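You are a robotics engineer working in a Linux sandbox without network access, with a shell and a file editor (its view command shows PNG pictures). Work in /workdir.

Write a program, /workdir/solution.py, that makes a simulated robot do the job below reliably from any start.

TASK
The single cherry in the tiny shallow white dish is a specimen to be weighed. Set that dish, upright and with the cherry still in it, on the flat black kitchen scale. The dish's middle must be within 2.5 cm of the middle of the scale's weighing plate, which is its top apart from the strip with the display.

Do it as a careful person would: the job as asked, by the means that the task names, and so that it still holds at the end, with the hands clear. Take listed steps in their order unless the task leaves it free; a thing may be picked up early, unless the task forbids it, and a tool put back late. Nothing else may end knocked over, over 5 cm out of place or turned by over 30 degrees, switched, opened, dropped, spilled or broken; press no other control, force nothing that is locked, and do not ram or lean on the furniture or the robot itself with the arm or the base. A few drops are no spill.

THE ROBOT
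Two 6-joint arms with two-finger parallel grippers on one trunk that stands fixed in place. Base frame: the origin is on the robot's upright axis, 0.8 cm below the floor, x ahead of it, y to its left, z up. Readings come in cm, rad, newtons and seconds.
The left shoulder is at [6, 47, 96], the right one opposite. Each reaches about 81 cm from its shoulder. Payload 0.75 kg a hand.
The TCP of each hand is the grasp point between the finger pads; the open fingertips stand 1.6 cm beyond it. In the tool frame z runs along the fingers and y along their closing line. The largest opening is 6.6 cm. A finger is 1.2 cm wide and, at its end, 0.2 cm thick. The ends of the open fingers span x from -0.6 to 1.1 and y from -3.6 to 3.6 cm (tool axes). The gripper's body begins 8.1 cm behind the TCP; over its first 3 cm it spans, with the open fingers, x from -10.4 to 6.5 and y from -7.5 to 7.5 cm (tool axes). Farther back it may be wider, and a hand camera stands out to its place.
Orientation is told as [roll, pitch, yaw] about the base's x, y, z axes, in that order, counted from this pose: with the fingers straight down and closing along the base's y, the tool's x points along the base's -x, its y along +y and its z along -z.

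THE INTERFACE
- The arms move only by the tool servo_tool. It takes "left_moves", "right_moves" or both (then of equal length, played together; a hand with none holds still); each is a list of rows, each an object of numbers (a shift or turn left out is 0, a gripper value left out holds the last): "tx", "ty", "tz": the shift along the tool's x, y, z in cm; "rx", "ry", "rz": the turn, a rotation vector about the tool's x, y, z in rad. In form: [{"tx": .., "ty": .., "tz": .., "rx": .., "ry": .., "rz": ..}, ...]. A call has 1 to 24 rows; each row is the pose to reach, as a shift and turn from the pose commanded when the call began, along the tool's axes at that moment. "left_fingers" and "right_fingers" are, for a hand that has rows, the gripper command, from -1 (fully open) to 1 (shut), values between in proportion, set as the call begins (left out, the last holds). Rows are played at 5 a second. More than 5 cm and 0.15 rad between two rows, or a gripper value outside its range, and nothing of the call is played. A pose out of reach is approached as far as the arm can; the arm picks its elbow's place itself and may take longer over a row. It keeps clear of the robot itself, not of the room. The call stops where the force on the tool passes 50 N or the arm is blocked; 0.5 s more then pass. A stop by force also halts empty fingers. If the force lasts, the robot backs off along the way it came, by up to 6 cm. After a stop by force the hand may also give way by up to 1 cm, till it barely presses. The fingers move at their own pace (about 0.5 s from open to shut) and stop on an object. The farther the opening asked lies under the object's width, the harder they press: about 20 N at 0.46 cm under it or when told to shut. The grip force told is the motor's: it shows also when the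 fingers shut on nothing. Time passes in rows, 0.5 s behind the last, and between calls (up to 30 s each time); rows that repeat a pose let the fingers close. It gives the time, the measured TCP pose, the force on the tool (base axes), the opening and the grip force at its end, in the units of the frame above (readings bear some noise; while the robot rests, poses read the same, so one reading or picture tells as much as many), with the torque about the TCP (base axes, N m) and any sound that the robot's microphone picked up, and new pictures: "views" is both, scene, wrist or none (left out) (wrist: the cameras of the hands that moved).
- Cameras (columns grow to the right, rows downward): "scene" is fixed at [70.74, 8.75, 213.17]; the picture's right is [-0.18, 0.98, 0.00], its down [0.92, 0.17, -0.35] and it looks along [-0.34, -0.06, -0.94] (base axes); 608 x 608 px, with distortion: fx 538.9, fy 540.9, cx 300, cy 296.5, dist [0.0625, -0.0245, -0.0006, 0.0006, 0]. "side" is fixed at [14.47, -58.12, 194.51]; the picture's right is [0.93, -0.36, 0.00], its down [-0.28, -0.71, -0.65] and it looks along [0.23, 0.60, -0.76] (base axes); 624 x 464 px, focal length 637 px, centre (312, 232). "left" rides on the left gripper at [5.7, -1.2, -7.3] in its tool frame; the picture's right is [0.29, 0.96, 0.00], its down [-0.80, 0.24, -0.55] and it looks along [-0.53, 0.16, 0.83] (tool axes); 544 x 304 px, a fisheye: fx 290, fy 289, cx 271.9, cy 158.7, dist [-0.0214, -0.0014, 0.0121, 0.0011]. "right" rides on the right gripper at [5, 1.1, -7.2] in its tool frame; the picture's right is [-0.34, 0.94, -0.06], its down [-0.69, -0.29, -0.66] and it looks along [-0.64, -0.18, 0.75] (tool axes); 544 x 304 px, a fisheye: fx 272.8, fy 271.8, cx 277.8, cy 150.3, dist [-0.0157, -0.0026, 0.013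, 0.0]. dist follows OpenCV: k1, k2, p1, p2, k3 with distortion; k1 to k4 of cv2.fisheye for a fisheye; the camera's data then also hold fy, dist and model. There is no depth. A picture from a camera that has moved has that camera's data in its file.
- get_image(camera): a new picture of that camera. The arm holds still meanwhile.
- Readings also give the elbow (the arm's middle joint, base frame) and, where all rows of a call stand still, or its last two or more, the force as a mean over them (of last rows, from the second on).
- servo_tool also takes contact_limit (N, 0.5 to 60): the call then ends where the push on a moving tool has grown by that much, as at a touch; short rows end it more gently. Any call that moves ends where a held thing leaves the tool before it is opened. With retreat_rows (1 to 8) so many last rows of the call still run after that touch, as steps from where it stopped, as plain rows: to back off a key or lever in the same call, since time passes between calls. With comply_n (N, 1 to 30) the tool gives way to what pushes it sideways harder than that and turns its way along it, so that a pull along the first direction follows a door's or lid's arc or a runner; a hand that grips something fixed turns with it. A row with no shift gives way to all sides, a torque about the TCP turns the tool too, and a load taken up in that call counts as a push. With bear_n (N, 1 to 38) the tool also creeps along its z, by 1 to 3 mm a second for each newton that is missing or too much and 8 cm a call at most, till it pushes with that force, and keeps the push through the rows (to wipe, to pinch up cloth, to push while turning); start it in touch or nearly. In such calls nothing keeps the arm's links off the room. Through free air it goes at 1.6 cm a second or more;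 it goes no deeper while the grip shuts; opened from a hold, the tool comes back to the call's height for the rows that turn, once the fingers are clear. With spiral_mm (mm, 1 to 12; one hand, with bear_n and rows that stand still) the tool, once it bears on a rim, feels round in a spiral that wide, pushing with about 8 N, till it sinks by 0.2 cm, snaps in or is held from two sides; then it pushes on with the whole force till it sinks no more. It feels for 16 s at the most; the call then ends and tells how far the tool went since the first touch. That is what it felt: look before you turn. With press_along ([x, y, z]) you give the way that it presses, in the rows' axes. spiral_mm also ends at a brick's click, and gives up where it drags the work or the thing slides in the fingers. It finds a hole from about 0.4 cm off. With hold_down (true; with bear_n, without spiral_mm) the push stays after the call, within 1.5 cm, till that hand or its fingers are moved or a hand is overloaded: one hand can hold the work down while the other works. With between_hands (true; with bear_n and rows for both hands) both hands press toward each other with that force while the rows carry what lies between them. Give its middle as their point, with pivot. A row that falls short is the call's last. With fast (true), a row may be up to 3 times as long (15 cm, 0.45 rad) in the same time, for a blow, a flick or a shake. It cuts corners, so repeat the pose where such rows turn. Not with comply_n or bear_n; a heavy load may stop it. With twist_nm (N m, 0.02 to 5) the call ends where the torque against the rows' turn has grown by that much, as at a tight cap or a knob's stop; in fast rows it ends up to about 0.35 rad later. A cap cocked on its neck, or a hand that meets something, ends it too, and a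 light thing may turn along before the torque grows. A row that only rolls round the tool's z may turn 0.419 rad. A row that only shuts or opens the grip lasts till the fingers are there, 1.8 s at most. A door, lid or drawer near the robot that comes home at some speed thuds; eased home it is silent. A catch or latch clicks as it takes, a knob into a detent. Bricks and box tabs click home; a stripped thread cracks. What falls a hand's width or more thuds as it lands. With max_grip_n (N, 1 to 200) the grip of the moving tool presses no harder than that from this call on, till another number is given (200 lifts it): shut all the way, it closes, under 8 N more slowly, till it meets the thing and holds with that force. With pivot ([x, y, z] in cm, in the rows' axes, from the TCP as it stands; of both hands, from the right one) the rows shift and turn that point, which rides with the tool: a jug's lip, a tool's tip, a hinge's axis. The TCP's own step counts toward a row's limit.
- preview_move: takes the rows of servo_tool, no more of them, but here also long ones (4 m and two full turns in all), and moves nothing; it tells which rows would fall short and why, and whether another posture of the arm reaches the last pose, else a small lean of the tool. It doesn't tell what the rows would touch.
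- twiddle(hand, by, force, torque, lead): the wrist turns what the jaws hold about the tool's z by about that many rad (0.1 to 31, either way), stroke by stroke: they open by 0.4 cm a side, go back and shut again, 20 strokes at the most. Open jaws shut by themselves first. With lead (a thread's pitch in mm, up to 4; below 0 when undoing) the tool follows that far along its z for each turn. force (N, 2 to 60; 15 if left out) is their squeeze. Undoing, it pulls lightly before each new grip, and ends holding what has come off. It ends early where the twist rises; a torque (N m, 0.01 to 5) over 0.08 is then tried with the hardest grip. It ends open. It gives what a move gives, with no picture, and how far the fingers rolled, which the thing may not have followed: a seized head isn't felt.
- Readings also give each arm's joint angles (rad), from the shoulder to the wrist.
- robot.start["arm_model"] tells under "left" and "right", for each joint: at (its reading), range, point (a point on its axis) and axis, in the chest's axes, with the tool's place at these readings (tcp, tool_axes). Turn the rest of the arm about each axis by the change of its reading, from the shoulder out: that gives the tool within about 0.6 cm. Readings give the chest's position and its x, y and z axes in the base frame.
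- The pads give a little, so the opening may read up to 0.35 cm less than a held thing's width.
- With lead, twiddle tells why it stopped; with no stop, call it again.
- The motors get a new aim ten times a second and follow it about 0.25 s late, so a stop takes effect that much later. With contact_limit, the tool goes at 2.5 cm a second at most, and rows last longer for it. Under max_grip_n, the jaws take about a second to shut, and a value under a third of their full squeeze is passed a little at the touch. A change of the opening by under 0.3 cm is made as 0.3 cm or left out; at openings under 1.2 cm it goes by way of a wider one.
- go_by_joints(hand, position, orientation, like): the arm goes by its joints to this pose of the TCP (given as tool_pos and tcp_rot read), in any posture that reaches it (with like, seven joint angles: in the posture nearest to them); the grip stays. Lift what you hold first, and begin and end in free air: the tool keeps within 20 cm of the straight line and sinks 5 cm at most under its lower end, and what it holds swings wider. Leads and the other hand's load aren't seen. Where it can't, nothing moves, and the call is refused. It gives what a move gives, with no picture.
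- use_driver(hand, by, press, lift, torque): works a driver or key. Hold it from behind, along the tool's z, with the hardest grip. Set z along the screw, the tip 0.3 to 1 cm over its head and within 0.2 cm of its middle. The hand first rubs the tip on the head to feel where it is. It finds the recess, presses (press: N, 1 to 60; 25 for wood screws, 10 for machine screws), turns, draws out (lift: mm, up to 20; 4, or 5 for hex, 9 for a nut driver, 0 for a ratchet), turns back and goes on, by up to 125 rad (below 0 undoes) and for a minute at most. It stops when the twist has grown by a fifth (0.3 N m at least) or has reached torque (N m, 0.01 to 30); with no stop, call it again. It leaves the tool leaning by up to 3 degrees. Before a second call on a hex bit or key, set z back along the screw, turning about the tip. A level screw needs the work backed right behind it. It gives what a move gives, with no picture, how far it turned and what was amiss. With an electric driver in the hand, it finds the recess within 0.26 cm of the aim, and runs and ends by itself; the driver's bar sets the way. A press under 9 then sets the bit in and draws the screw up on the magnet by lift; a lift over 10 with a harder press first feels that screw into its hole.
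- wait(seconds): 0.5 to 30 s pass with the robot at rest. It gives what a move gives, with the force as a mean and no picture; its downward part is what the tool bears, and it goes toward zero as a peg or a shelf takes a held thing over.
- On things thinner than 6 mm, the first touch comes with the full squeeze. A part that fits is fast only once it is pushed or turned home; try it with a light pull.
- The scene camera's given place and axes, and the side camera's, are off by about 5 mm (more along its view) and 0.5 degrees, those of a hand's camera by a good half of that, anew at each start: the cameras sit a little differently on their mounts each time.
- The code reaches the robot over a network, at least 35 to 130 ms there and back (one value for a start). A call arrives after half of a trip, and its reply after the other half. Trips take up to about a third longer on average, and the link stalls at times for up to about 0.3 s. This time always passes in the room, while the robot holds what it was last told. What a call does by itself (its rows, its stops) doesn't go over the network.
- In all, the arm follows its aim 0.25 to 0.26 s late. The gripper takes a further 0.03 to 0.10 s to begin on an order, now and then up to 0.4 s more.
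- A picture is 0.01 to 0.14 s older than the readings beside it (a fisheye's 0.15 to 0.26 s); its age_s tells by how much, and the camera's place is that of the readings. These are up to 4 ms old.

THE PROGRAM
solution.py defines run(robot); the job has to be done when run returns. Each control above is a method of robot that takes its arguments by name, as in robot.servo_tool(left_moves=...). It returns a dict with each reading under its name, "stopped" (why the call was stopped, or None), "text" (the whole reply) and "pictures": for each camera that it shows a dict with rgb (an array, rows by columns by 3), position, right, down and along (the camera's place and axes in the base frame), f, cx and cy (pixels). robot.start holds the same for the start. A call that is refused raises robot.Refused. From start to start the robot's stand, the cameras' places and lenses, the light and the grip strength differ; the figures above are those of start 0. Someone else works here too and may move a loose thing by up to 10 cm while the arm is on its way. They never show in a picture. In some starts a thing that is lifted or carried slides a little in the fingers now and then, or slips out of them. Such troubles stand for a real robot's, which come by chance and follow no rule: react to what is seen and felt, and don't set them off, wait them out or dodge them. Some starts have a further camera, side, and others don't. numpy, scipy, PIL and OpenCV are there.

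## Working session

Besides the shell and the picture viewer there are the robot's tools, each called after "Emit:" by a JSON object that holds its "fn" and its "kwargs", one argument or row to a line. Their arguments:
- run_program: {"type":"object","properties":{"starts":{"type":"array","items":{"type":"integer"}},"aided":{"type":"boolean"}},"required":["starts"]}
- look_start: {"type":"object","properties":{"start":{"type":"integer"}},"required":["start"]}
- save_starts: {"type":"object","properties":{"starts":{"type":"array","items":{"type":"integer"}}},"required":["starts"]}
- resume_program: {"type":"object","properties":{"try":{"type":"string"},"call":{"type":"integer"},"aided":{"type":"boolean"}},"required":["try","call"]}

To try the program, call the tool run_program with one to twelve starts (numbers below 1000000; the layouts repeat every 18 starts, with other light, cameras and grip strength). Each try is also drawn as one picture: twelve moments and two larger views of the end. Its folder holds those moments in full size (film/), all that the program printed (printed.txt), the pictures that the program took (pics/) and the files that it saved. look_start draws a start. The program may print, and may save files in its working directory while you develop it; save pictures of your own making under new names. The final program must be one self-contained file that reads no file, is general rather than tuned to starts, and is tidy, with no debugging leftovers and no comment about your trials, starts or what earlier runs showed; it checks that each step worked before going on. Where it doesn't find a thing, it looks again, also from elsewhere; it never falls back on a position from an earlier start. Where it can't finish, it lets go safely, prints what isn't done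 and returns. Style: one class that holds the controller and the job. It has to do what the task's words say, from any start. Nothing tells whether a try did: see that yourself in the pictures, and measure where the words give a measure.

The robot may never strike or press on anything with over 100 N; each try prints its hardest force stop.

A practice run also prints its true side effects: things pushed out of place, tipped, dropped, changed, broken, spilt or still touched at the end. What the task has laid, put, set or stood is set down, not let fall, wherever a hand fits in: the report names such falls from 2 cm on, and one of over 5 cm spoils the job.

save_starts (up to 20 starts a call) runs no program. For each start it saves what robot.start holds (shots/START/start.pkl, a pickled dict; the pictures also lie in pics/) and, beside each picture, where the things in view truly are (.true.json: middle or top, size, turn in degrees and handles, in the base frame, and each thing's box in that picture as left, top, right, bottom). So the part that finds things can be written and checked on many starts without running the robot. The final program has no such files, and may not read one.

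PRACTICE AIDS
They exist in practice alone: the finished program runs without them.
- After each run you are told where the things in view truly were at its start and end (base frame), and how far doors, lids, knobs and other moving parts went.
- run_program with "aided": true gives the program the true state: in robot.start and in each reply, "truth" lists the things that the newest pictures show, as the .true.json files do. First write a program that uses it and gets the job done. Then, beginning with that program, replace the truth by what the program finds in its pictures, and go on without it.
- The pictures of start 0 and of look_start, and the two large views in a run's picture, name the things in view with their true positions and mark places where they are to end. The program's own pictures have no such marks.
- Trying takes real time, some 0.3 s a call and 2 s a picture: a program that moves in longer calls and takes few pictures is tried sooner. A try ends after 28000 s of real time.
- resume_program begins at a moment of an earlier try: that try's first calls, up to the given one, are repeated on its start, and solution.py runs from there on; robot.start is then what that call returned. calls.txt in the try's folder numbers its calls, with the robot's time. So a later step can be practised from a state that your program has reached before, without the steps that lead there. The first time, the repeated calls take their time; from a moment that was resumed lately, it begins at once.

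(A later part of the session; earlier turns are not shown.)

```bash
cd /workdir && cat part1.py
```

```text
"""Set the tiny dish, with its cherry, on the middle of the kitchen scale's weighing plate.

The dish is wider than the jaws, so it is pinched by its wall. A fixed camera finds the things,
the hand's camera guides the fingers, and the fixed camera checks the result. Where no single arm
reaches both dish and plate, one arm first sets the dish down within reach of the other.
Lengths are in cm, angles in rad, places in the base frame.
"""
import itertools
from types import SimpleNamespace as Record

import cv2
import numpy as np
from scipy.optimize import least_squares, minimize
from scipy.spatial.transform import Rotation

AHEAD, LEFT, UP = np.eye(3)

# The arms. Joints: swing, shoulder, elbow, forearm roll, wrist pitch, wrist roll.
SHOULDERS = {"left": np.array([6.0, 47.0, 96.0]), "right": np.array([6.0, -47.0, 96.0])}
UPPER_ARM, FOREARM, HAND = 30.585, 30.0, 19.98
FINGERS_DOWN = np.diag([-1.0, 1.0, -1.0])
FINGERS_AHEAD = np.array([-UP, LEFT, AHEAD]).T
FOLDED = [-1.85, 1.33, 0.0, 1.87, 0.0]
LOOKOUT = [-1.7, 0.45, 0.0, 2.15, 0.0]
LONGEST_STRETCH = 60.25
FINGER_CORNER = np.array([0.6, 0.0, 1.6])
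HAND_BALLS = np.array([[2, 7.2, -8.7, 0.9], [2, -7.2, -8.7, 0.9], [3.2, 3.5, -9, 0.9],
                       [3.2, -3.5, -9, 0.9], [1.5, 4, -6.5, 1.2], [1.5, -4, -6.5, 1.2],
                       [0.5, 1.9, -2, 0.7], [0.5, -1.9, -2, 0.7], [0, 0, -13, 3.5],
                       [0, 0, -19, 4]])
WIDE_OPEN, AJAR, SHUT = 6.6, 2.4, 0.0
ROW_KEYS = ("tx", "ty", "tz", "rx", "ry", "rz")
RELAY_COST = 6.0

# The dish, in rim radii.
DISH_HEIGHT, DISH_DEPTH, DISH_FOOT, DISH_MOUTH = 0.715, 0.59, 0.795, 0.925
FLARE = np.arctan((1 - DISH_FOOT) / DISH_HEIGHT)

# Nominal measures, to be multiplied by the size that is seen. The scale's own frame has its
# origin in the middle of the weighing plate and the display towards -y.
DISH_RADIUS = 3.3
SCALE_THICKNESS = 1.85
SCALE_BODY = (0.0, -1.83, 8.75, 11.3)
SCALE_MARKS = [(0, -10.7, 3.1, 1.28, 1), (0, -10.7, 1.8, 0.8, -0.3), (0, 7.35, 2.15, 0.35, 0.8),
               (5.65, -10.65, 0.35, 0.4, 0.5)]
SCALE_PATCHES = [(0, -10.3, 7, 2.2), (0, 7, 4.5, 1.8)]
PLATE_HEIGHT = 104.3


# ---------------------------------------------------------------- geometry

def norm(v):
    return np.linalg.norm(v, axis=-1)


def unit(v):
    return v / np.maximum(norm(v), 1e-9)[..., None]


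def turn(vectors):
    """Rotation matrices of rotation vectors."""
    flat = Rotation.from_rotvec(np.reshape(vectors, (-1, 3))).as_matrix()
    return flat.reshape(np.shape(vectors) + (3,))


def about(axis, angles):
    return turn(np.multiply.outer(angles, axis))


def turn_vector(matrix):
    return Rotation.from_matrix(matrix).as_rotvec()


def lean_of(axis):
    """The rotation vector that tips the vertical onto this axis."""
    return unit(np.cross(UP, axis)) * np.arccos(np.clip(axis[2], -1, 1))


def heading(angles):
    return np.stack([np.cos(angles), np.sin(angles), 0 * angles], -1)


def bearing(v):
    return np.arctan2(v[..., 1], v[..., 0])


def circle(count):
    return heading(np.arange(count) * 2 * np.pi / count)


def steps(half, step):
    count = int(np.ceil(half / step - 1e-6))
    return np.arange(-count, count + 1) * step


def level_grid(centre, half_x, half_y, step):
    x, y = np.meshgrid(steps(half_x, step), steps(half_y, step))
    return np.stack([x, y, 0 * x], -1) + centre


def outside_box(points, x, y, half_x, half_y):
    """Signed level distance from a rectangle."""
    over = abs(points[..., :2] - [x, y]) - [half_x, half_y]
    return norm(np.maximum(over, 0)) + np.minimum(over.max(-1), 0)


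def outside_scale(points, scale):
    local = (points - scale.middle) @ about(UP, scale.yaw) / scale.size
    return outside_box(local, *SCALE_BODY) * scale.size


def tool_pose(hand, joints):
    upper = about(UP, joints[0]) @ about(LEFT, joints[1])
    fore = upper @ about(LEFT, joints[2])
    axes = fore @ Rotation.from_euler("XYX", joints[3:]).as_matrix() @ FINGERS_AHEAD
    wrist = SHOULDERS[hand] + UPPER_ARM * upper[:, 0] + FOREARM * fore[:, 0]
    return wrist + HAND * axes[:, 2], axes


def tool_step(hand, start, end):
    """Shift and turn from one set of joint angles to another, in the tool's axes at the first."""
    (place, axes), (end_place, end_axes) = tool_pose(hand, start), tool_pose(hand, end)
    return np.r_[(end_place - place) @ axes, turn_vector(axes.T @ end_axes)]


def arm_joints(hand, place, axes):
    wrist = place - HAND * axes[:, 2] - SHOULDERS[hand]
    cosine = (wrist @ wrist - UPPER_ARM ** 2 - FOREARM ** 2) / (2 * UPPER_ARM * FOREARM)
    elbow = np.arccos(np.clip(cosine, -1, 0.997))
    shoulder = -np.arcsin(unit(wrist)[2]) - np.arctan2(FOREARM * np.sin(elbow),
                                                       UPPER_ARM + FOREARM * np.cos(elbow))
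    fore = about(UP, bearing(wrist)) @ about(LEFT, shoulder + elbow)
    rest = Rotation.from_matrix(fore.T @ axes @ FINGERS_AHEAD.T).as_euler("XYX")
    return np.array([bearing(wrist), shoulder, elbow, *rest])


def lead(joints, drag):
    """How far the command has to lie beyond the joints, against their sag and their friction.

    drag tells, from -1 to 1, which way each joint was last driven.
    """
    lever = UPPER_ARM * np.cos(joints[1]) + FOREARM * np.cos(joints[1] + joints[2])
    load = max(0.00055 * (lever - 12), 0.003)
    return [0, -load, 0, 0, 0, 0] + drag * [0.0025, load, 0.007, 0.003, 0.004, 0.003]


def eased(count):
    return (1 - np.cos(np.linspace(0, np.pi, count + 1)[1:])) / 2


def wall_pinch(radius, side, lean):
    """A grip on the dish's left (1) or right (-1) wall, with the fingers leaning ahead along it.

    Gives the tool's axes and its place from the middle of the rim.
    """
    tipped = about(AHEAD, -side * FLARE)
    axes = tipped @ about(LEFT, -lean) @ FINGERS_DOWN
    depth = DISH_DEPTH * radius - 0.35
    ahead = (depth * np.tan(lean + 0.2) - 1.2 * np.cos(lean)) / 4
    corner = side * (radius - 0.22) * LEFT - depth * tipped[:, 2] + ahead * AHEAD
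    return Record(side=side, lean=lean, axes=axes, offset=corner - axes @ FINGER_CORNER)


# ---------------------------------------------------------------- pictures

def project(pic, points):
    local = (points - pic["position"]) @ np.array([pic["right"], pic["down"], pic["along"]]).T
    x, y, z = np.moveaxis(local, -1, 0)
    k = pic.get("dist")
    if pic.get("model") == "fisheye":
        r = np.hypot(x, y) + 1e-9
        angle = np.arctan2(r, z)
        gain = angle * np.polyval([*k[::-1], 1], angle * angle) / r
        x, y = x * gain, y * gain
    else:
        x, y = x / np.maximum(z, 1), y / np.maximum(z, 1)
        if k is not None:
            r2 = np.minimum(x * x + y * y, 1.5)
            gain = 1 + r2 * (k[0] + r2 * (k[1] + r2 * k[4]))
            x, y = (x * gain + 2 * k[2] * x * y + k[3] * (r2 + 2 * x * x),
                    y * gain + 2 * k[3] * x * y + k[2] * (r2 + 2 * y * y))
    return np.stack([pic["cx"] + pic["f"] * x, pic["cy"] + pic.get("fy", pic["f"]) * y], -1)


def pixels_per_cm(pic, point):
    return pic["f"] / norm(point - pic["position"])


def at_height(pic, point, height):
    """Slides a point along its line of sight to a height; also tells how sizes grow by that."""
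    eye = pic["position"]
    growth = (height - eye[2]) / (point[2] - eye[2])
    return eye + (point - eye) * growth, growth


def sample(image, pixels):
    """Values at (column, row) places, NaN outside the picture."""
    places = np.float32(pixels).reshape(-1, pixels.shape[-2], 2)
    values = cv2.remap(image, places, None, cv2.INTER_LINEAR, borderValue=(np.nan,) * 4)
    return values.reshape(pixels.shape[:-1] + image.shape[2:])


def log_colours(pic, blur):
    return np.log(cv2.GaussianBlur(np.float32(pic["rgb"]), (0, 0), blur) + 8)


def whiteness(pic, blur):
    return log_colours(pic, blur)[..., 1:].mean(2)


def redness(pic):
    colours = log_colours(pic, 0.8)
    return colours[..., 0] - colours[..., 1]


def peaks(score, grid, count, apart):
    """Indices of the highest scores that lie some way apart."""
    score = score.copy()
    for _ in range(count):
        index = np.unravel_index(score.argmax(), score.shape)
        yield index
        score[norm(grid - grid[index]) < apart] = -np.inf


def scale_pattern(points, softness):
    return sum(mark[4] * np.clip(0.5 - outside_box(points, *mark[:4]) / softness, 0, 1)
               for mark in SCALE_MARKS)


def scale_matcher(pic, near):
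    """Gives a function that tells how well a scale's display and logo match the picture."""
    white = whiteness(pic, 0.2 * pixels_per_cm(pic, near))
    patches = [level_grid([x, y, 0], *half, 0.2).reshape(-1, 3) for x, y, *half in SCALE_PATCHES]
    patterns = [scale_pattern(patch, 0.7) for patch in patches]

    def match(scale):
        fits = []
        for patch, pattern in zip(patches, patterns):
            points = scale.middle + scale.size * patch @ about(UP, scale.yaw).T
            seen = sample(white, project(pic, points))
            seen = np.nan_to_num(seen, nan=np.median(np.nan_to_num(seen)))
            fits.append(np.cov(seen, pattern)[0, 1] / (pattern.std() * (seen.std() + 0.005)))
        return np.array(fits)

    return match


def find_scale(pic):
    """Searches a level plane for the scale's display and logo; their size gives a rough height."""
    step, centre = 0.6, np.array([50.0, 0.0, PLATE_HEIGHT])
    grid, window = level_grid(centre, 45, 105, step), level_grid(np.zeros(3), 15.6, 15.6, step)
    view = sample(whiteness(pic, 0.3 * pixels_per_cm(pic, centre)), project(pic, grid))
    ground = cv2.medianBlur(np.uint8(np.nan_to_num(view, nan=4.0) * 45), 15) / np.float32(45)
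    view = np.clip(np.nan_to_num(view - ground), -0.3, 1.2)
    plain = np.float32(abs(view) < 0.15)
    poses = list(itertools.product(np.radians(np.arange(0, 360, 4)), np.arange(0.78, 1.2, 0.08)))
    best, which = np.zeros(view.shape), np.zeros(view.shape, int)
    for number, (yaw, size) in enumerate(poses):
        local = window @ about(UP, yaw) / size
        top = np.float32(outside_box(local, *SCALE_BODY) < -0.7)
        ends = [outside_box(local, *patch) < 0 for patch in SCALE_PATCHES]
        pattern = scale_pattern(local, 0.9)
        score = cv2.filter2D(plain, -1, top / top.sum()) ** 2
        score /= cv2.filter2D(view * view + 0.004, -1, np.float32(sum(ends)))
        for end in ends:
            kernel = (pattern - pattern[end].mean()) * end
            score *= np.maximum(cv2.filter2D(view, -1, kernel / np.linalg.norm(kernel)), 0)
        which[score > best] = number
        best = np.maximum(best, score)

    match, found = scale_matcher(pic, centre), []
    for index in peaks(best, grid, 4, 3.0):
        def varied(v, middle=grid[index], pose=poses[which[index]]):
            return Record(middle=middle + [v[0], v[1], 0], yaw=pose[0] + v[2] / 10,
                          size=pose[1] + v[3] / 10)

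        options = dict(initial_simplex=0.5 * np.eye(5, 4), xatol=0.01, fatol=1e-4)
        found.append(varied(minimize(lambda v: -match(varied(v)).sum(), np.zeros(4),
                                     method="Nelder-Mead", options=options).x))
    scale = max(found, key=lambda s: match(s).sum())
    if match(scale).sum() < 1.68:
        return None
    eye = pic["position"][2]
    scale.size *= eye / (eye + (scale.size - 1) * PLATE_HEIGHT)
    scale.middle = at_height(pic, scale.middle, scale.size * PLATE_HEIGHT)[0]
    return scale


def find_rings(pic, grid, radii, count):
    """White rings, best with something red inside, on a level grid: (score, middle, radius)."""
    step, pixels = grid[0, 1, 0] - grid[0, 0, 0], project(pic, grid)
    white, red = sample(whiteness(pic, 3 * step), pixels), sample(redness(pic), pixels)
    rows, columns = white.shape

    def around(view, radius):
        pad = int(radius / step) + 1
        wide = np.pad(view, pad, constant_values=np.nan)
        shifts = np.rint(pad + circle(12) * radius / step).astype(int)
        return np.array([wide[j:j + rows, i:i + columns] for i, j, _ in shifts])

    best, size = np.zeros(white.shape), np.full(white.shape, radii[0])
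    for radius in radii:
        ground = np.fmin(around(white, 1.2 * radius), around(white, 1.65 * radius) + 0.15)
        contrast = np.nan_to_num(np.sort(around(white, 0.87 * radius) - ground, 0)[:5].mean(0))
        k = max(int(0.4 * radius / step), 1)
        fruit = cv2.dilate(cv2.blur(np.nan_to_num(red), (k, k)), np.ones((2 * k - 1, 2 * k - 1)))
        fruit -= np.nan_to_num(around(red, 0.87 * radius)).mean(0)
        score = np.minimum(contrast, 0.8 + 0.2 * contrast) * (0.5 + np.clip(fruit, 0, 0.5))
        size[score > best] = radius
        best = np.maximum(best, score)
    return [(best[i], grid[i], size[i]) for i in peaks(best, grid, count, 1.6 * radii[0])]


def dish_edges(pic, dish):
    """The dish's visible edges: points in rim radii from its middle, pixels, outward normals.

    shaded marks those that may be darker inside than outside; weights discount crowded ones.
    """
    frame, size = turn(lean_of(dish.axis)), dish.radius * pixels_per_cm(pic, dish.rim)
    eye = (pic["position"] - dish.rim) @ frame / dish.radius
    rim, gape = circle(48), size * unit(eye)[2]
    along = np.cross(UP, rim)
    grazing = (1 + np.tan(FLARE) * eye[2]) / max(norm(eye[:2]), 1e-6)
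    near = rim @ heading(bearing(eye)) > grazing
    length = norm(np.cross(along, unit(eye))) + 1e-6
    both = np.clip((1 - DISH_MOUTH) * gape / length / 2 - 0.5, 0, 1) * (size > 30)
    far = np.clip(gape / 5 - 0.5, 0, 1)
    parts = [(rim, along, length * np.where(near, both, far)),
             (DISH_MOUTH * rim, -along, length * np.where(near, size > 30, both * far)),
             (DISH_FOOT * rim - DISH_HEIGHT * UP, along, length * near * DISH_FOOT)]
    if abs(grazing) < 0.8:
        for way in (-1, 1):
            top = heading(bearing(eye) + way * np.arccos(grazing))
            rise = (1 - DISH_FOOT) * top + DISH_HEIGHT * UP
            parts.append((top - np.outer(np.linspace(0.15, 0.85, 6), rise), [way * rise] * 6, [1] * 6))
    points, tangents, weights = (np.concatenate(column) for column in zip(*parts))
    points, tangents, weights = points[weights > 0], tangents[weights > 0], weights[weights > 0]
    pixels = project(pic, dish.rim + dish.radius * points @ frame.T)
    run = project(pic, dish.rim + dish.radius * (points + 0.01 * tangents) @ frame.T) - pixels
    return Record(points=points @ frame.T, pixels=pixels, normals=unit(run)[:, ::-1] * [-1, 1],
                  shaded=(points[:, 2] < 0) | (gape < 0.12 * size), weights=weights)


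def edge_support(slope, normals, shaded):
    """From 0 to 1: how well brightness slopes speak for edges with these outward normals."""
    size = norm(slope) + 1e-9
    facing = np.nan_to_num(-(slope * normals).sum(-1) / size)
    strength = np.nan_to_num(size ** 2 / (size ** 2 + 0.02 ** 2))
    return strength * facing ** 8 * np.where((facing > 0) | shaded, 1, 0.5)


def snap_dish(pic, grey, dish, shift, depth, tilt):
    """Draws a dish whose outline is nearly right, once shifted in the picture, onto the edges."""
    axis, distance = dish.axis, norm(dish.rim - pic["position"])
    for span in (5, 3, 2):
        edges = dish_edges(pic, dish)
        offsets = steps(min(span, 0.2 * dish.radius * pixels_per_cm(pic, dish.rim)), 0.2)
        across = edges.normals[:, None]
        lines = (edges.pixels + shift)[:, None] + offsets[:, None] * across
        drop = np.nan_to_num(sample(grey, lines - across) - sample(grey, lines + across))
        drop = np.maximum(drop, -np.where(edges.shaded, 1, 0.4)[:, None] * drop)
        drop *= np.exp(-0.3 * (offsets / span) ** 2)
        found = lines[np.arange(len(lines)), drop.argmax(1)]
        trust = edges.weights * np.nan_to_num(np.clip(8 * drop.max(1) / sample(grey, found), 0, 1))

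        def misfit(v):
            tipped = turn(v[3:])
            outline = project(pic, dish.rim + v[:3] + dish.radius * edges.points @ tipped.T)
            farther = norm(dish.rim + v[:3] - pic["position"]) - distance
            return np.r_[trust * ((outline - found) * edges.normals).sum(1), 100 * v[3:] @ axis,
                         0.1 * farther / (depth + 0.002),
                         0.3 * (tipped @ dish.axis - axis) / (tilt + 0.0005)]

        v = least_squares(misfit, np.zeros(6), loss="soft_l1", f_scale=0.3, x_scale="jac",
                          max_nfev=12).x
        dish = Record(rim=dish.rim + v[:3], axis=turn(v[3:]) @ dish.axis, radius=dish.radius)
        shift = 0
    return dish


def fit_dish(pic, guess, spread, depth, tilt):
    """Finds the dish's outline near a guess; its quality tells how much of the outline is seen.

    The search goes so far across the view (spread), along it (depth) and from the axis (tilt).
    """
    sight, zoom = guess.rim - pic["position"], pixels_per_cm(pic, guess.rim)
    white = whiteness(pic, np.clip(zoom / 25, 0.8, 1.2))
    slope = np.stack(np.gradient(white)[::-1], -1)
    reach = int(spread * zoom) + 1
    slack = np.clip(0.08 * guess.radius * zoom, 1, 3)
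    pad, block = 2 * reach + 1, np.ones((2 * int(slack) + 1,) * 2)
    maps = [np.float32(edge_support(slope, normal[:2], shaded))
            for shaded in (False, True) for normal in circle(16)]
    maps = [np.pad(cv2.blur(cv2.dilate(each, block), (3, 3)), pad) - 0.35 for each in maps]

    step = 1.7 * slack / (guess.radius * zoom)
    tilts, trials = steps(max(tilt - step / 2, 0), step), []
    for farther, *tip in itertools.product(steps(depth / norm(sight), step), tilts, tilts):
        dish = Record(rim=pic["position"] + sight * np.exp(farther), radius=guess.radius,
                      axis=turn([*tip, 0]) @ guess.axis)
        edges = dish_edges(pic, dish)
        corners = np.clip(np.rint(edges.pixels) + pad - reach, 0, np.add(white.shape[::-1], pad))
        kinds = np.rint(bearing(edges.normals) * 8 / np.pi) % 16 + 16 * edges.shaded
        votes = sum(float(weight) * maps[k][j:j + pad, i:i + pad] for weight, k, (i, j)
                    in zip(edges.weights, np.int32(kinds), np.int32(corners)))
        _, most, _, where = cv2.minMaxLoc(votes)
        trials.append((most, dish, np.subtract(where, reach)))

    best, record = Record(**{**vars(guess), "quality": 0.0}), 0.0
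    for _, dish, shift in sorted(trials, key=lambda trial: -trial[0])[:6] + [(0, guess, 0)]:
        dish = snap_dish(pic, np.exp(white), dish, shift, depth, tilt)
        edges = dish_edges(pic, dish)
        support = edge_support(sample(slope, edges.pixels), edges.normals, edges.shaded)
        dish.quality = np.average(support, weights=edges.weights)
        tipped = norm(dish.axis - guess.axis)
        score = edges.weights @ (support - 0.25) - 60 * tipped ** 2
        if (score > record and tipped < 2 * tilt + 0.02
                and abs(norm(dish.rim - pic["position"]) - norm(sight)) < 1.5 * depth + 0.3):
            best, record = dish, score
    return best


def find_cherry(pic, dish):
    """The cherry's level offset from the dish's middle, or None if it is not seen in it."""
    red, middle = redness(pic), dish.rim - 0.2 * dish.radius * dish.axis
    spots = level_grid(np.zeros(3), 0.8, 0.8, 0.05).reshape(-1, 3)
    spots = dish.radius * spots[norm(spots) < 0.8]
    china = np.nan_to_num(sample(red, project(pic, dish.rim + 0.93 * dish.radius * circle(24))))
    excess = np.nan_to_num(sample(red, project(pic, middle + spots))) - np.median(china)
    fruit = excess > max(0.3, 0.5 * np.percentile(excess, 97))
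    return spots[fruit].mean(0) if 0.05 < fruit.mean() < 0.55 else None


def find_dish(pic, scale):
    """Looks for the dish on the scale and on the table round it."""
    radius = DISH_RADIUS * scale.size
    on_plate = scale.middle[2] + DISH_HEIGHT * radius
    on_table = on_plate - SCALE_THICKNESS * scale.size
    grid = level_grid([*scale.middle[:2], on_table], 45, 45, 0.3)
    found = []
    for _, rim, seen in find_rings(pic, grid, radius * np.array([0.92, 1, 1.08]), 4):
        dish = fit_dish(pic, Record(rim=rim, axis=UP, radius=seen), 0.8, 10, 0)
        raised = outside_scale(at_height(pic, dish.rim, on_plate)[0], scale) < 0
        dish.rim, growth = at_height(pic, dish.rim, on_plate if raised else on_table)
        dish.radius *= growth
        dish.cherry = find_cherry(pic, dish)
        if dish.quality > 0.65 and abs(dish.radius / radius - 1) < 0.15:
            found.append(dish)
    return max(found, key=lambda d: d.quality + (d.cherry is not None), default=None)


def find_bowls(pic, scale):
    """The bowls that the hand has to keep off: middle of the rim and radius of each."""
    grid = level_grid(scale.middle + 4.5 * scale.size * UP, 50, 50, 0.6)
    rings = find_rings(pic, grid, scale.size * np.arange(5.5, 10.5, 0.5), 6)
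    return [(rim, radius) for score, rim, radius in rings
            if score > 0.5 and outside_scale(rim, scale) > radius / 2]


def free_spots(pic, dish, scale):
    """Places near the dish where it can stand, on bare table or plate, and the room to spare."""
    step, table = 0.25, scale.middle[2] - SCALE_THICKNESS * scale.size
    grid = level_grid([*dish.rim[:2], table], 24, 24, step)
    colours = sample(log_colours(pic, 0.15 * pixels_per_cm(pic, dish.rim)), project(pic, grid))
    from_scale = outside_scale(grid, scale)
    from_dish = np.minimum(norm(grid - at_height(pic, dish.rim, table)[0]),
                           norm((grid - dish.rim)[..., :2])) - dish.radius
    ring = (from_dish > 0.8) & (from_dish < 3) & (from_scale > 1)
    change = colours - np.nanmedian(colours[ring if ring.any() else from_scale > 1], 0)
    shade = change.mean(-1)
    bare = ((abs(shade) < 0.6) & (norm(change - shade[..., None]) < 0.15)
            & (np.hypot(*np.gradient(shade, step)) < 0.3))
    bare = (bare | (from_dish < 0.9) | (from_scale < 1.5)) & (from_scale > 0)
    _, patches = cv2.connectedComponents(np.pad(cv2.medianBlur(np.uint8(bare), 3)[1:-1, 1:-1], 1))
    bare = np.uint8(np.isin(patches, patches[(patches > 0) & (from_scale < 1)]))
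    room = np.maximum(cv2.distanceTransform(bare, cv2.DIST_L2, 5) * step,
                      np.minimum(-from_scale, 10.5 * scale.size - norm(grid - scale.middle)))
    grid[from_scale < 0, 2] = scale.middle[2]
    grid, spare = grid[::3, ::3], room[::3, ::3] - dish.radius
    return grid[spare > 0.4], spare[spare > 0.4]
```

```bash
cd /workdir && cat part2.py && cat shim.py build.sh short.sh
```

```text
# ---------------------------------------------------------------- controller and job

class Weighing:
    """Drives one arm at a time, self.arm.

    Places are kept as the surveying camera sees them. Each arm's shift and skew, which its own
    camera measures on the dish, turn its readings into that frame.
    """

    def __init__(self, robot):
        self.robot, self.now = robot, robot.start
        self.cameras = [name for name in ("scene", "side") if name in robot.start["pictures"]]
        self.camera = self.scale = self.dish = self.bowls = self.spots = self.held = None
        self.doubted_scale = False
        self.arms = []
        for hand in SHOULDERS:
            self.arm = Record(hand=hand, shift=np.zeros(3), skew=np.eye(3), drag=np.zeros(6))
            (place, axes), pic = self.pose(), robot.start["pictures"][hand]
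            self.arm.aim = self.joints()
            self.arm.eye = (pic["position"] - place) @ axes
            self.arm.gaze = unit(pic["along"] - 0.25 * pic["down"]) @ axes
            self.arms.append(self.arm)

    # ------------------------------------------------------------ readings

    def reading(self, name):
        return np.array(self.now[f"{self.arm.hand}_{name}"])

    def pose(self):
        axes = Rotation.from_euler("xyz", self.reading("tcp_rot")).as_matrix() @ FINGERS_DOWN
        return self.reading("tool_pos") + self.arm.shift, axes @ self.arm.skew

    def joints_for(self, place, axes, longest=LONGEST_STRETCH):
        """Joint angles for a pose; one that is out of reach is drawn in at its height."""
        place, axes = place - self.arm.shift, axes @ self.arm.skew.T
        wrist = place - HAND * axes[:, 2] - SHOULDERS[self.arm.hand]
        excess = norm(wrist[:2]) - np.sqrt(max(longest ** 2 - wrist[2] ** 2, 1))
        return arm_joints(self.arm.hand, place - max(excess, 0) * heading(bearing(wrist)), axes)

    def joints(self):
        return self.joints_for(*self.pose(), np.inf)

    def pinching(self):
        return 0.1 < self.reading("opening") < 1.2 and self.reading("grasp_force") > 3

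    def picture(self, camera):
        self.now = {**self.now, **self.robot.get_image(camera=camera)}
        pic = dict(self.now["pictures"][camera])
        if camera == self.arm.hand:
            place, axes = self.pose()
            skew = axes @ self.arm.skew @ axes.T
            pic["position"] = place + skew @ (pic["position"] + self.arm.shift - place)
            pic.update({name: skew @ pic[name] for name in ("right", "down", "along")})
        return pic

    # ------------------------------------------------------------ moves

    def play(self, path, opening=None):
        """Plays a path of joint angles, cut into rows and calls of the allowed size."""
        arm, last = self.arm, self.joints()
        aims = [arm.aim]
        for joints in [*path, path[-1]]:
            arm.drag = np.clip(arm.drag + (joints - last) / 0.002, -1, 1)
            aim, last = joints + lead(joints, arm.drag), joints
            step = tool_step(arm.hand, aims[-1], aim)
            count = int(max(norm(step[:3]) / 4.5, norm(step[3:]) / 0.135)) + 1
            aims.extend(np.linspace(aims[-1], aim, count + 1)[1:])
        fingers = {} if opening is None else {f"{arm.hand}_fingers": 1 - 2 * opening / WIDE_OPEN}
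        for first in range(1, len(aims), 24):
            batch = aims[first:first + 24]
            rows = [dict(zip(ROW_KEYS, tool_step(arm.hand, arm.aim, aim).tolist())) for aim in batch]
            self.now = self.robot.servo_tool(**{f"{arm.hand}_moves": rows}, **fingers)
            arm.aim = batch[-1]
            if self.now["stopped"]:
                arm.aim, arm.drag = self.joints(), np.zeros(6)
                raise RuntimeError(f"the arm was stopped ({self.now['stopped']})")

    def trim(self):
        """After a move through free air: makes up for most of what the arm fell short."""
        joints = self.joints()
        self.arm.aim = self.arm.aim + 0.7 * (joints + lead(joints, self.arm.drag) - self.arm.aim)

    def swing_to(self, joints, opening=None):
        start = self.joints()
        change = abs(joints - start).max()
        if change > 0.05 or opening is not None:
            self.play(start + np.outer(eased(int(change / 0.09) + 3), joints - start), opening)
            if abs(self.joints() - joints).max() > 0.25:
                raise RuntimeError("the arm did not get where it should")
            self.trim()

    def fold(self, swing=None):
        self.swing_to(np.r_[self.joints()[0], FOLDED])
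        if swing is not None:
            self.swing_to(np.r_[swing, FOLDED])

    def slide(self, place, axes, pace=1.2, opening=None):
        """Goes in a straight line, about pace cm a row; tells by how much the hand is off."""
        start, start_axes = self.pose()
        twist = turn_vector(axes @ start_axes.T)
        count = min(int(max(norm(place - start), 15 * norm(twist)) / pace) + 2, 21)
        path = [self.joints_for(start + part * (place - start), turn(part * twist) @ start_axes)
                for part in eased(count)]
        self.play(path, opening)
        return self.reading("tool_pos") - tool_pose(self.arm.hand, path[-1])[0]

    def reach(self, place, axes, within=0.3, **how):
        for _ in range(4):
            miss = norm(self.slide(place, axes, **how))
            if miss > 3:
                break
            self.trim()
            if miss < within:
                break
        if miss > within + 0.6:
            raise RuntimeError("the hand did not get where it should")

    def set_fingers(self, opening):
        self.play([self.joints()] * 3, opening)

    # ------------------------------------------------------------ looking

    def viewpoints(self):
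        """Names cameras to look with, moving the arms aside and about as the search goes on."""
        yield from self.cameras
        for self.arm in self.arms:
            self.fold(-1.2 * np.sign(SHOULDERS[self.arm.hand][1]))
        yield from self.cameras

    def survey(self):
        for camera in self.viewpoints():
            pic = self.picture(camera)
            scale = find_scale(pic)
            dish = scale and find_dish(pic, scale)
            if dish and dish.cherry is not None:
                self.camera, self.scale, self.dish = camera, scale, dish
                self.bowls, self.spots = find_bowls(pic, scale), free_spots(pic, dish, scale)
                return True
        return False

    def strayed(self, pic, dish):
        """How far from this place a surveying picture shows the dish; None if it doesn't."""
        seen = fit_dish(pic, dish, 3.5, 6, 0)
        if seen.quality < 0.55:
            return None
        return at_height(pic, seen.rim, dish.rim[2])[0] - dish.rim

    def look_closely(self, guess, spread, tilt):
        """The dish by the hand's camera. A cut-off outline tells neither distance nor tilt."""
        for _ in range(2):
            pic = self.picture(self.arm.hand)
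            in_view = np.mean(dish_edges(pic, guess).pixels[:, 1] > 0)
            whole = in_view > 0.8
            seen = fit_dish(pic, guess, spread, spread * whole, tilt * whole)
            if seen.quality > 0.42 * max(in_view, 0.7):
                return seen
        raise RuntimeError("the hand's camera does not show the dish where it should be")

    def calibrate(self, spread, tilt):
        """Measures the hand's pose against the dish, which is level unless it lies on an edge."""
        seen, (place, axes) = self.look_closely(self.dish, spread, tilt), self.pose()
        level = abs(outside_scale(self.dish.rim, self.scale)) > DISH_FOOT * self.dish.radius
        fix = turn(-lean_of(seen.axis) * level)
        self.arm.skew = self.arm.skew @ axes.T @ fix @ axes
        self.arm.shift = self.arm.shift + self.dish.rim - place - fix @ (seen.rim - place)
        self.dish.axis = fix @ seen.axis

    def carried(self):
        place, axes = self.pose()
        return Record(rim=place + axes @ self.held.rim, axis=axes @ self.held.axis,
                      radius=self.dish.radius)

    def note_hold(self, dish):
        place, axes = self.pose()
        self.held = Record(rim=(dish.rim - place) @ axes, axis=dish.axis @ axes)

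    def check_hold(self):
        if not self.pinching():
            raise RuntimeError("the dish is not between the fingers")
        self.note_hold(self.look_closely(self.carried(), 1.5, 0.2))

    # ------------------------------------------------------------ planning

    def clearance(self, points):
        """Distance from the table, the scale and the bowls."""
        scale = self.scale
        height = points[..., 2] - scale.middle[2]
        gaps = [height + SCALE_THICKNESS * scale.size,
                np.maximum(height, outside_scale(points, scale))]
        gaps += [np.maximum(points[..., 2] - rim[2], norm((points - rim)[..., :2]) - radius) - 1
                 for rim, radius in self.bowls]
        return np.min(gaps, 0)

    def effort(self, arm, grip, rims):
        """How awkward this grip is on dishes at these places, for a fan of headings each."""
        fan = steps(1.0, 0.125)
        headings = bearing(rims - SHOULDERS[arm.hand])[:, None] + fan
        balls = np.vstack([HAND_BALLS, [*(arm.eye - 0.7 * arm.gaze), 1.2]])
        balls = np.vstack([balls - [0, 0, back, 0] for back in (0, 5, 10)])
        local = grip.offset + np.vstack([-HAND * arm.skew[2], balls[:, :3]]) @ grip.axes.T
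        points = rims[:, None, None] + local @ about(UP, -headings)
        stretch = norm(points[..., 0, :] - arm.shift - SHOULDERS[arm.hand] + UP)
        gap = (self.clearance(points[..., 1:, :]) - balls[:, 3]).min(-1)
        cost = (0.1 * np.maximum(stretch - 56, 0) ** 2 + 2 * np.maximum(1.5 - gap, 0) ** 2
                + 20 * np.maximum(stretch - LONGEST_STRETCH, 0) + 20 * np.maximum(0.3 - gap, 0)
                + 2 * fan ** 2 + 6 * (grip.lean - 0.5) ** 2 + 0.7 * (grip.side * arm.eye[1] < 0))
        return cost, headings

    def plan(self, favoured=None):
        """Chooses arm and grip, and where the dish goes: onto the plate or to a spot on the way."""
        dish = self.dish
        options = [(arm, wall_pinch(dish.radius, side, lean)) for arm in self.arms
                   for side in (1, -1) for lean in np.radians(np.arange(15, 60, 5))]
        for count in (0, None):
            spots, spare = self.spots[0][:count], self.spots[1][:count]
            goals = np.vstack([self.scale.middle, spots])
            rims = np.vstack([dish.rim, goals + DISH_HEIGHT * dish.radius * UP])
            costs, headings = map(np.array, zip(*[self.effort(*o, rims) for o in options]))
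            sides = np.array([[grip.side] for _, grip in options])
            costs[:, 0] += 4 * np.maximum(heading(headings[:, 0] + sides * np.pi / 2) @ dish.cherry, 0) ** 2
            least = costs.min(2)
            onward = np.r_[0, RELAY_COST + 3 / spare + (least[:, 2:] + least[:, 1:2]).min(0)]
            total = least[:, :1] + least[:, 1:] + onward
            total -= [[2.0 * (arm is favoured)] for arm, _ in options]
            if total.min() < RELAY_COST:
                break
        if total.min() > 60:
            raise RuntimeError("the dish or the plate is out of reach")
        option, goal = np.unravel_index(total.argmin(), total.shape)
        best = headings[option, np.arange(len(rims)), costs[option].argmin(1)]
        arm, grip = options[option]
        return Record(arm=arm, grip=grip, pick=best[0], goal=goals[goal], put=best[goal + 1],
                      cost=total.min())

    # ------------------------------------------------------------ the job

    def grip_pose(self, plan):
        frame = turn(lean_of(self.dish.axis)) @ about(UP, plan.pick)
        return self.dish.rim + frame @ plan.grip.offset, frame @ plan.grip.axes

    def face_dish(self, plan):
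        """Points the hand's camera at the dish from a safe distance."""
        for self.arm in self.arms:
            self.fold()
        self.arm = plan.arm
        self.arm.shift, self.arm.skew = np.zeros(3), np.eye(3)
        focus = self.arm.eye + 21 * self.arm.gaze
        axes = self.grip_pose(plan)[1] @ turn(-lean_of(unit(focus + HAND * UP)))
        joints = self.joints_for(self.dish.rim - axes @ focus, axes)
        self.fold(joints[0])
        self.swing_to(joints, WIDE_OPEN)
        if self.camera in self.cameras:
            offset = self.strayed(self.picture(self.camera), self.dish)
            if offset is not None and norm(offset) > 0.7:
                raise RuntimeError("the dish has been moved")
        self.calibrate(4.5, 0.13)

    def take(self, plan):
        """Sets the fingers astride the dish's wall, under the eye of the camera, and shuts them."""
        self.stand_off(plan, 3.4, 0.13, AJAR)
        self.stand_off(plan, 0, 0)
        self.set_fingers(SHUT)
        self.note_hold(self.dish)
        self.check_hold()

    def stand_off(self, plan, height, tilt, opening=None):
        for _ in range(4):
            place, axes = self.grip_pose(plan)
            place = place + height * axes[:, 2] / axes[2, 2]
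            self.reach(place, axes, opening=opening)
            self.calibrate(2, tilt)
            miss = norm(self.pose()[0] - place)
            if miss < 0.4:
                return
            if miss > 1 + height:
                break
        raise RuntimeError("the fingers did not come in line with the dish's wall")

    def bring(self, foot, plan, direction, **how):
        """Brings the lowest point of the held dish to a height, and levels the dish on the way."""
        axes = about(UP, direction) @ plan.grip.axes
        slant = lean_of(axes @ self.held.axis)
        axes = turn(-unit(slant) * min(norm(slant), 0.12)) @ axes
        axis = axes @ self.held.axis
        rim = foot + self.dish.radius * (DISH_HEIGHT * axis + DISH_FOOT * norm(axis[:2]) * UP)
        self.reach(rim - axes @ self.held.rim, axes, **how)
        self.check_hold()

    def carry(self, plan):
        """Carries the dish, just high enough to clear the scale, to a little above its goal."""
        home = self.dish.rim - DISH_HEIGHT * self.dish.radius * UP
        height = self.scale.middle[2] + 1.4
        self.bring(np.r_[home[:2], height], plan, plan.pick, within=0.5, pace=0.8)
        self.bring(np.r_[plan.goal[:2], height], plan, plan.put, within=0.6)
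        if self.camera in self.cameras:
            pic = self.picture(self.camera)
            if scale_matcher(pic, self.scale.middle)(self.scale).max() < 0.6 and not self.doubted_scale:
                self.doubted_scale = True
                self.bring(np.r_[home[:2], height], plan, plan.pick, within=0.6)
                raise RuntimeError("the scale is not seen where it was")
            offset = self.strayed(pic, self.carried())
            if offset is not None:
                self.arm.shift = self.arm.shift + offset
        self.bring(plan.goal + 0.6 * UP, plan, plan.put, within=0.4, pace=0.6)

    def set_down(self):
        """Lowers the hand until it stays behind its command, as the dish has come to stand."""
        place, axes = self.pose()
        for depth in np.arange(0.5, 6, 0.5):
            if self.slide(place - depth * UP, axes)[2] > 0.7 or not self.pinching():
                return
        raise RuntimeError("nothing was felt under the dish")

    def withdraw(self):
        if self.reading("opening") < 1.8:
            self.set_fingers(2.0)
        place, axes = self.pose()
        away = unit(UP - axes[:, 2])
        self.reach(place + 4 * away, axes, within=1.0, pace=0.8)
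        self.reach(place + 4 * away - 8 * axes[:, 2] + 2 * UP, axes, within=2.0, pace=2.0)
        self.fold()

    def transfer(self):
        self.face_dish(self.plan())
        plan = self.plan(self.arm)
        if plan.arm is self.arm:
            self.take(plan)
            self.carry(plan)

    def attempt(self, step):
        try:
            step()
            return True
        except (RuntimeError, self.robot.Refused) as trouble:
            print(f"Trouble in {step.__name__}: {trouble}.")
            return False

    def work(self):
        for rounds_left in reversed(range(9)):
            if not self.survey():
                return print("Not done: the scale and the dish with its cherry are not to be seen.")
            miss = norm((self.dish.rim - self.scale.middle)[:2])
            if miss < (1.7 if rounds_left else 2.5):
                return print(f"Done: the dish stands {miss:.1f} cm from the middle of the plate.")
            if not rounds_left:
                return print(f"Not done: the dish is {miss:.1f} cm from the middle of the plate.")
            self.attempt(self.transfer)
            if self.pinching():
                self.attempt(self.set_down)
            if not self.attempt(self.withdraw):
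                self.attempt(self.withdraw)


def run(robot):
    Weighing(robot).work()


# ---- development only
import pickle as _pk, os as _os, traceback as _tb
_OPT = dict(OPTIONS)
def run(robot):
    np.set_printoptions(precision=2, suppress=True, linewidth=250)
    out = open('dev.txt', 'w'); fits = []; moves = []; last = {}
    def say(*a): print(*a, file=out, flush=True)
    def truth(r):
        s = ''
        for t in r.get('truth') or []:
            if t['name'] in ('salt dish', 'kitchen scale pan', 'cherry'):
                v = (t.get('centre', t.get('top')), t.get('tilt') if t['name'] == 'salt dish' else t.get('yaw') if t['name'] != 'cherry' else '')
                if last.get(t['name']) != v: s += f" {t['name'].split()[-1]} {v[0]} {v[1]}"
                last[t['name']] = v
        return s
    if _OPT.get('noside'): robot.start['pictures'].pop('side', None)
    job = Weighing(robot); say('start', truth(robot.start))
    g = globals(); fd = g['fit_dish']
    def fit(pic, guess, *a):
        f = fd(pic, guess, *a); hand = pic.get('model') == 'fisheye'
        if hand or a[0] > 1:
            say('    fit', 'hand' if hand else 'fixed', a, 'q%.2f' % f.quality, f.rim - guess.rim, np.degrees(lean_of(f.axis))[:2], truth(job.now))
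            fits.append((pic, dict(vars(guess)), a, dict(vars(f)), job.now.get('truth'), job.pose()))
        return f
    g['fit_dish'] = fit
    def wrap(name):
        fn = getattr(job, name)
        def w(*a, **k):
            if name not in ('play', 'plan', 'calibrate'): say(name)
            if name == 'play': q0, aim0, drag0 = job.joints(), job.arm.aim, job.arm.drag
            try: r = fn(*a, **k)
            except Exception as e:
                if name in ('transfer', 'withdraw', 'set_down'): say('!!', name, repr(e))
                raise
            finally:
                if name == 'play':
                    q = a[0][-1]; m = job.joints(); h = job.arm.hand
                    moves.append((h, q0, q, m, aim0, job.arm.aim, drag0, job.arm.drag, job.now['clock']))
                    say('  t%.1f' % job.now['clock'], h[0], len(a[0]), job.reading('tool_pos'), 'err', job.reading('tool_pos') - tool_pose(h, q)[0], np.int32((m - q) * 1e3), 'drag', np.int32(np.rint(job.arm.drag[:3])), 'F%.0f' % norm(job.reading('force')), 'o', job.reading('opening'), job.now['stopped'] or '', truth(job.now), [l for l in job.now['text'].split('\n') if 'sound' in l or 'heard' in l] or '')
            if name == 'plan':
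                say('plan', r.arm.hand, 'side', r.grip.side, 'lean %.0f' % np.degrees(r.grip.lean), 'pick %.0f put %.0f' % (np.degrees(r.pick), np.degrees(r.put)), r.goal, 'cost %.1f' % getattr(r, 'cost', -1))
            if name == 'calibrate': say('    cal', job.arm.shift, np.degrees(turn_vector(job.arm.skew)))
            if name == 'survey' and job.dish: say('  ', job.camera, 'plate', job.scale.middle, 'dish', job.dish.rim, 'r%.2f' % job.dish.radius, job.dish.cherry, truth(job.now))
            return r
        w.__name__ = name
        setattr(job, name, w)
    for n in ('play', 'plan', 'calibrate', 'survey', 'face_dish', 'take', 'carry', 'set_down', 'withdraw', 'transfer'): wrap(n)
    try: job.work()
    except Exception: _tb.print_exc()
    finally:
        _pk.dump(fits, open('fits.pkl', 'wb')); _pk.dump(moves, open('moves.pkl', 'wb')); g['fit_dish'] = fd
#!/bin/sh
cd /workdir
if [ "$1" = final ]; then cat part1.py part2.py > solution.py; else (cat part1.py part2.py; sed "s/OPTIONS/$1/" shim.py) > solution.py; fi
cat part1.py part2.py > lib.py
python3 -m py_compile solution.py
#!/bin/sh
sed -E 's/\] \[[- 0-9]*\] drag \[[- 0-9]*\]/]/; s/  +/ /g' /workdir/runs/$1/dev.txt | cut -c1-200
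```

```bash
cd /workdir && ls && cat t2.py data.py t7.py && ls runs
```

```text
__pycache__
build.sh
cam.py
data.py
fsheet.py
fsheet2.py
kin.py
lib.py
ov.py
ov2.py
part1.py
part2.py
pics
runs
sheet.py
shim.py
short.sh
shots
solution.py
start0
t1.py
t2.py
t3.py
t4.py
t5.py
t6.py
t7.py
vis.py
vis2.py
from data import *; from part1 import *; import time,sys
from multiprocessing import Pool
np.set_printoptions(precision=2,suppress=True,linewidth=200)
def one(s):
    cv2.setNumThreads(1)
    d,th=load(s); D=th['salt dish']; P=th['kitchen scale pan']; line=f'{s}'
    for cam in('scene','side'):
        pic=d['pictures'][cam]; t=time.time()
        sc=find_scale(pic); t1=time.time()-t
        if sc is None: line+=' | no scale'; continue
        z=sc.middle[2]
        sc.middle,g=at_height(pic,sc.middle,P['top'][2]); sc.size*=g
        rim=np.r_[D['centre'][:2],D['foot_top_z'][1]]
        di=find_dish(pic,sc); b=find_bowls(pic,sc)
        line+=f' | dz{z-P["top"][2]:.1f} e{norm(sc.middle-P["top"]):.1f} b{len(b)}'
        line+=' no dish' if di is None else f' q{di.quality:.2f} rel{norm(di.rim-rim-sc.middle+P["top"]):.1f} r{di.radius/sc.size:.2f} c{-1 if di.cherry is None else norm(di.cherry):.1f}'
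    return line+(f' t{t1:.1f} {time.time()-t:.1f}' if s<2 else '')
if __name__=='__main__':
    for l in Pool(2).imap(one,[int(a) for a in sys.argv[1:]] or starts()): print(l)
import pickle,json,glob,os,numpy as np
def starts(): return sorted(int(x) for x in os.listdir('/workdir/shots'))
def load(s):
    d=pickle.load(open(f'/workdir/shots/{s}/start.pkl','rb'))
    th={}
    for f in glob.glob(f'/workdir/shots/{s}/pics/*.true.json'):
        for t in json.load(open(f))['things']:
            th[t['name']]=t
    return d,th
def runpic(path):
    from PIL import Image
    c=json.load(open(path+'.json')); c={k:(np.array(v) if isinstance(v,list) else v) for k,v in c.items()}
    c['rgb']=np.array(Image.open(path+'.png').convert('RGB')); return c
import pickle,sys,glob
from lib import *
from multiprocessing import Pool
np.set_printoptions(precision=2,suppress=True,linewidth=200)
def one(r):
    cv2.setNumThreads(1); rng=np.random.default_rng(0); out=[]
    F=[f for f in pickle.load(open(r+'/fits.pkl','rb')) if f[0].get('model')=='fisheye']
    for i,(pic,g,a,f,tr,pose) in enumerate(F):
        D=[t for t in tr if t['name']=='salt dish']
        if not D: continue
        D=D[0]
        if norm(g['rim']-pose[0])>4.3: ref=g['rim'][2]-D['centre'][2]; continue
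        G=Record(**{k:g[k] for k in('rim','axis','radius')}); res=[]
        for k in range(2):
            P=Record(rim=G.rim+rng.uniform(-.45,.45,3),axis=turn(np.r_[rng.uniform(-.05,.05,2),0])@G.axis,radius=G.radius)
            x=fit_dish(pic,P,1.8,1.3,.12); res.append(np.r_[x.rim,np.degrees(x.axis)[:2],x.quality])
        res=np.array(res)
        out.append((r[5:],i,norm(res[0,:3]-res[1,:3]),abs(norm(res[:,3:5])-D['tilt']).max(),abs(res[:,2]-D['centre'][2]-ref).max(),res[:,5].min()))
    return out
if __name__=='__main__':
    O=sum(Pool(2).map(one,sorted(glob.glob(sys.argv[1]))),[]); A=np.array([o[2:] for o in O])
    print(len(A),'pos diff, tilt err, z err, q'); print(np.percentile(A,[0,10,50,90,100],0))
    for o in O:
        if o[2]>.3 or o[3]>3 or o[4]>.5: print(o[:2],np.array(o[2:]))
004_start0
004_start2
005_start43
005_start7
006_start13
006_start2
006_start7
007_start0
007_start1
007_start11
007_start14
007_start15
007_start16
007_start17
007_start3
007_start5
007_start6
007_start8
007_start9
008_start11
008_start13
008_start2
008_start4
```

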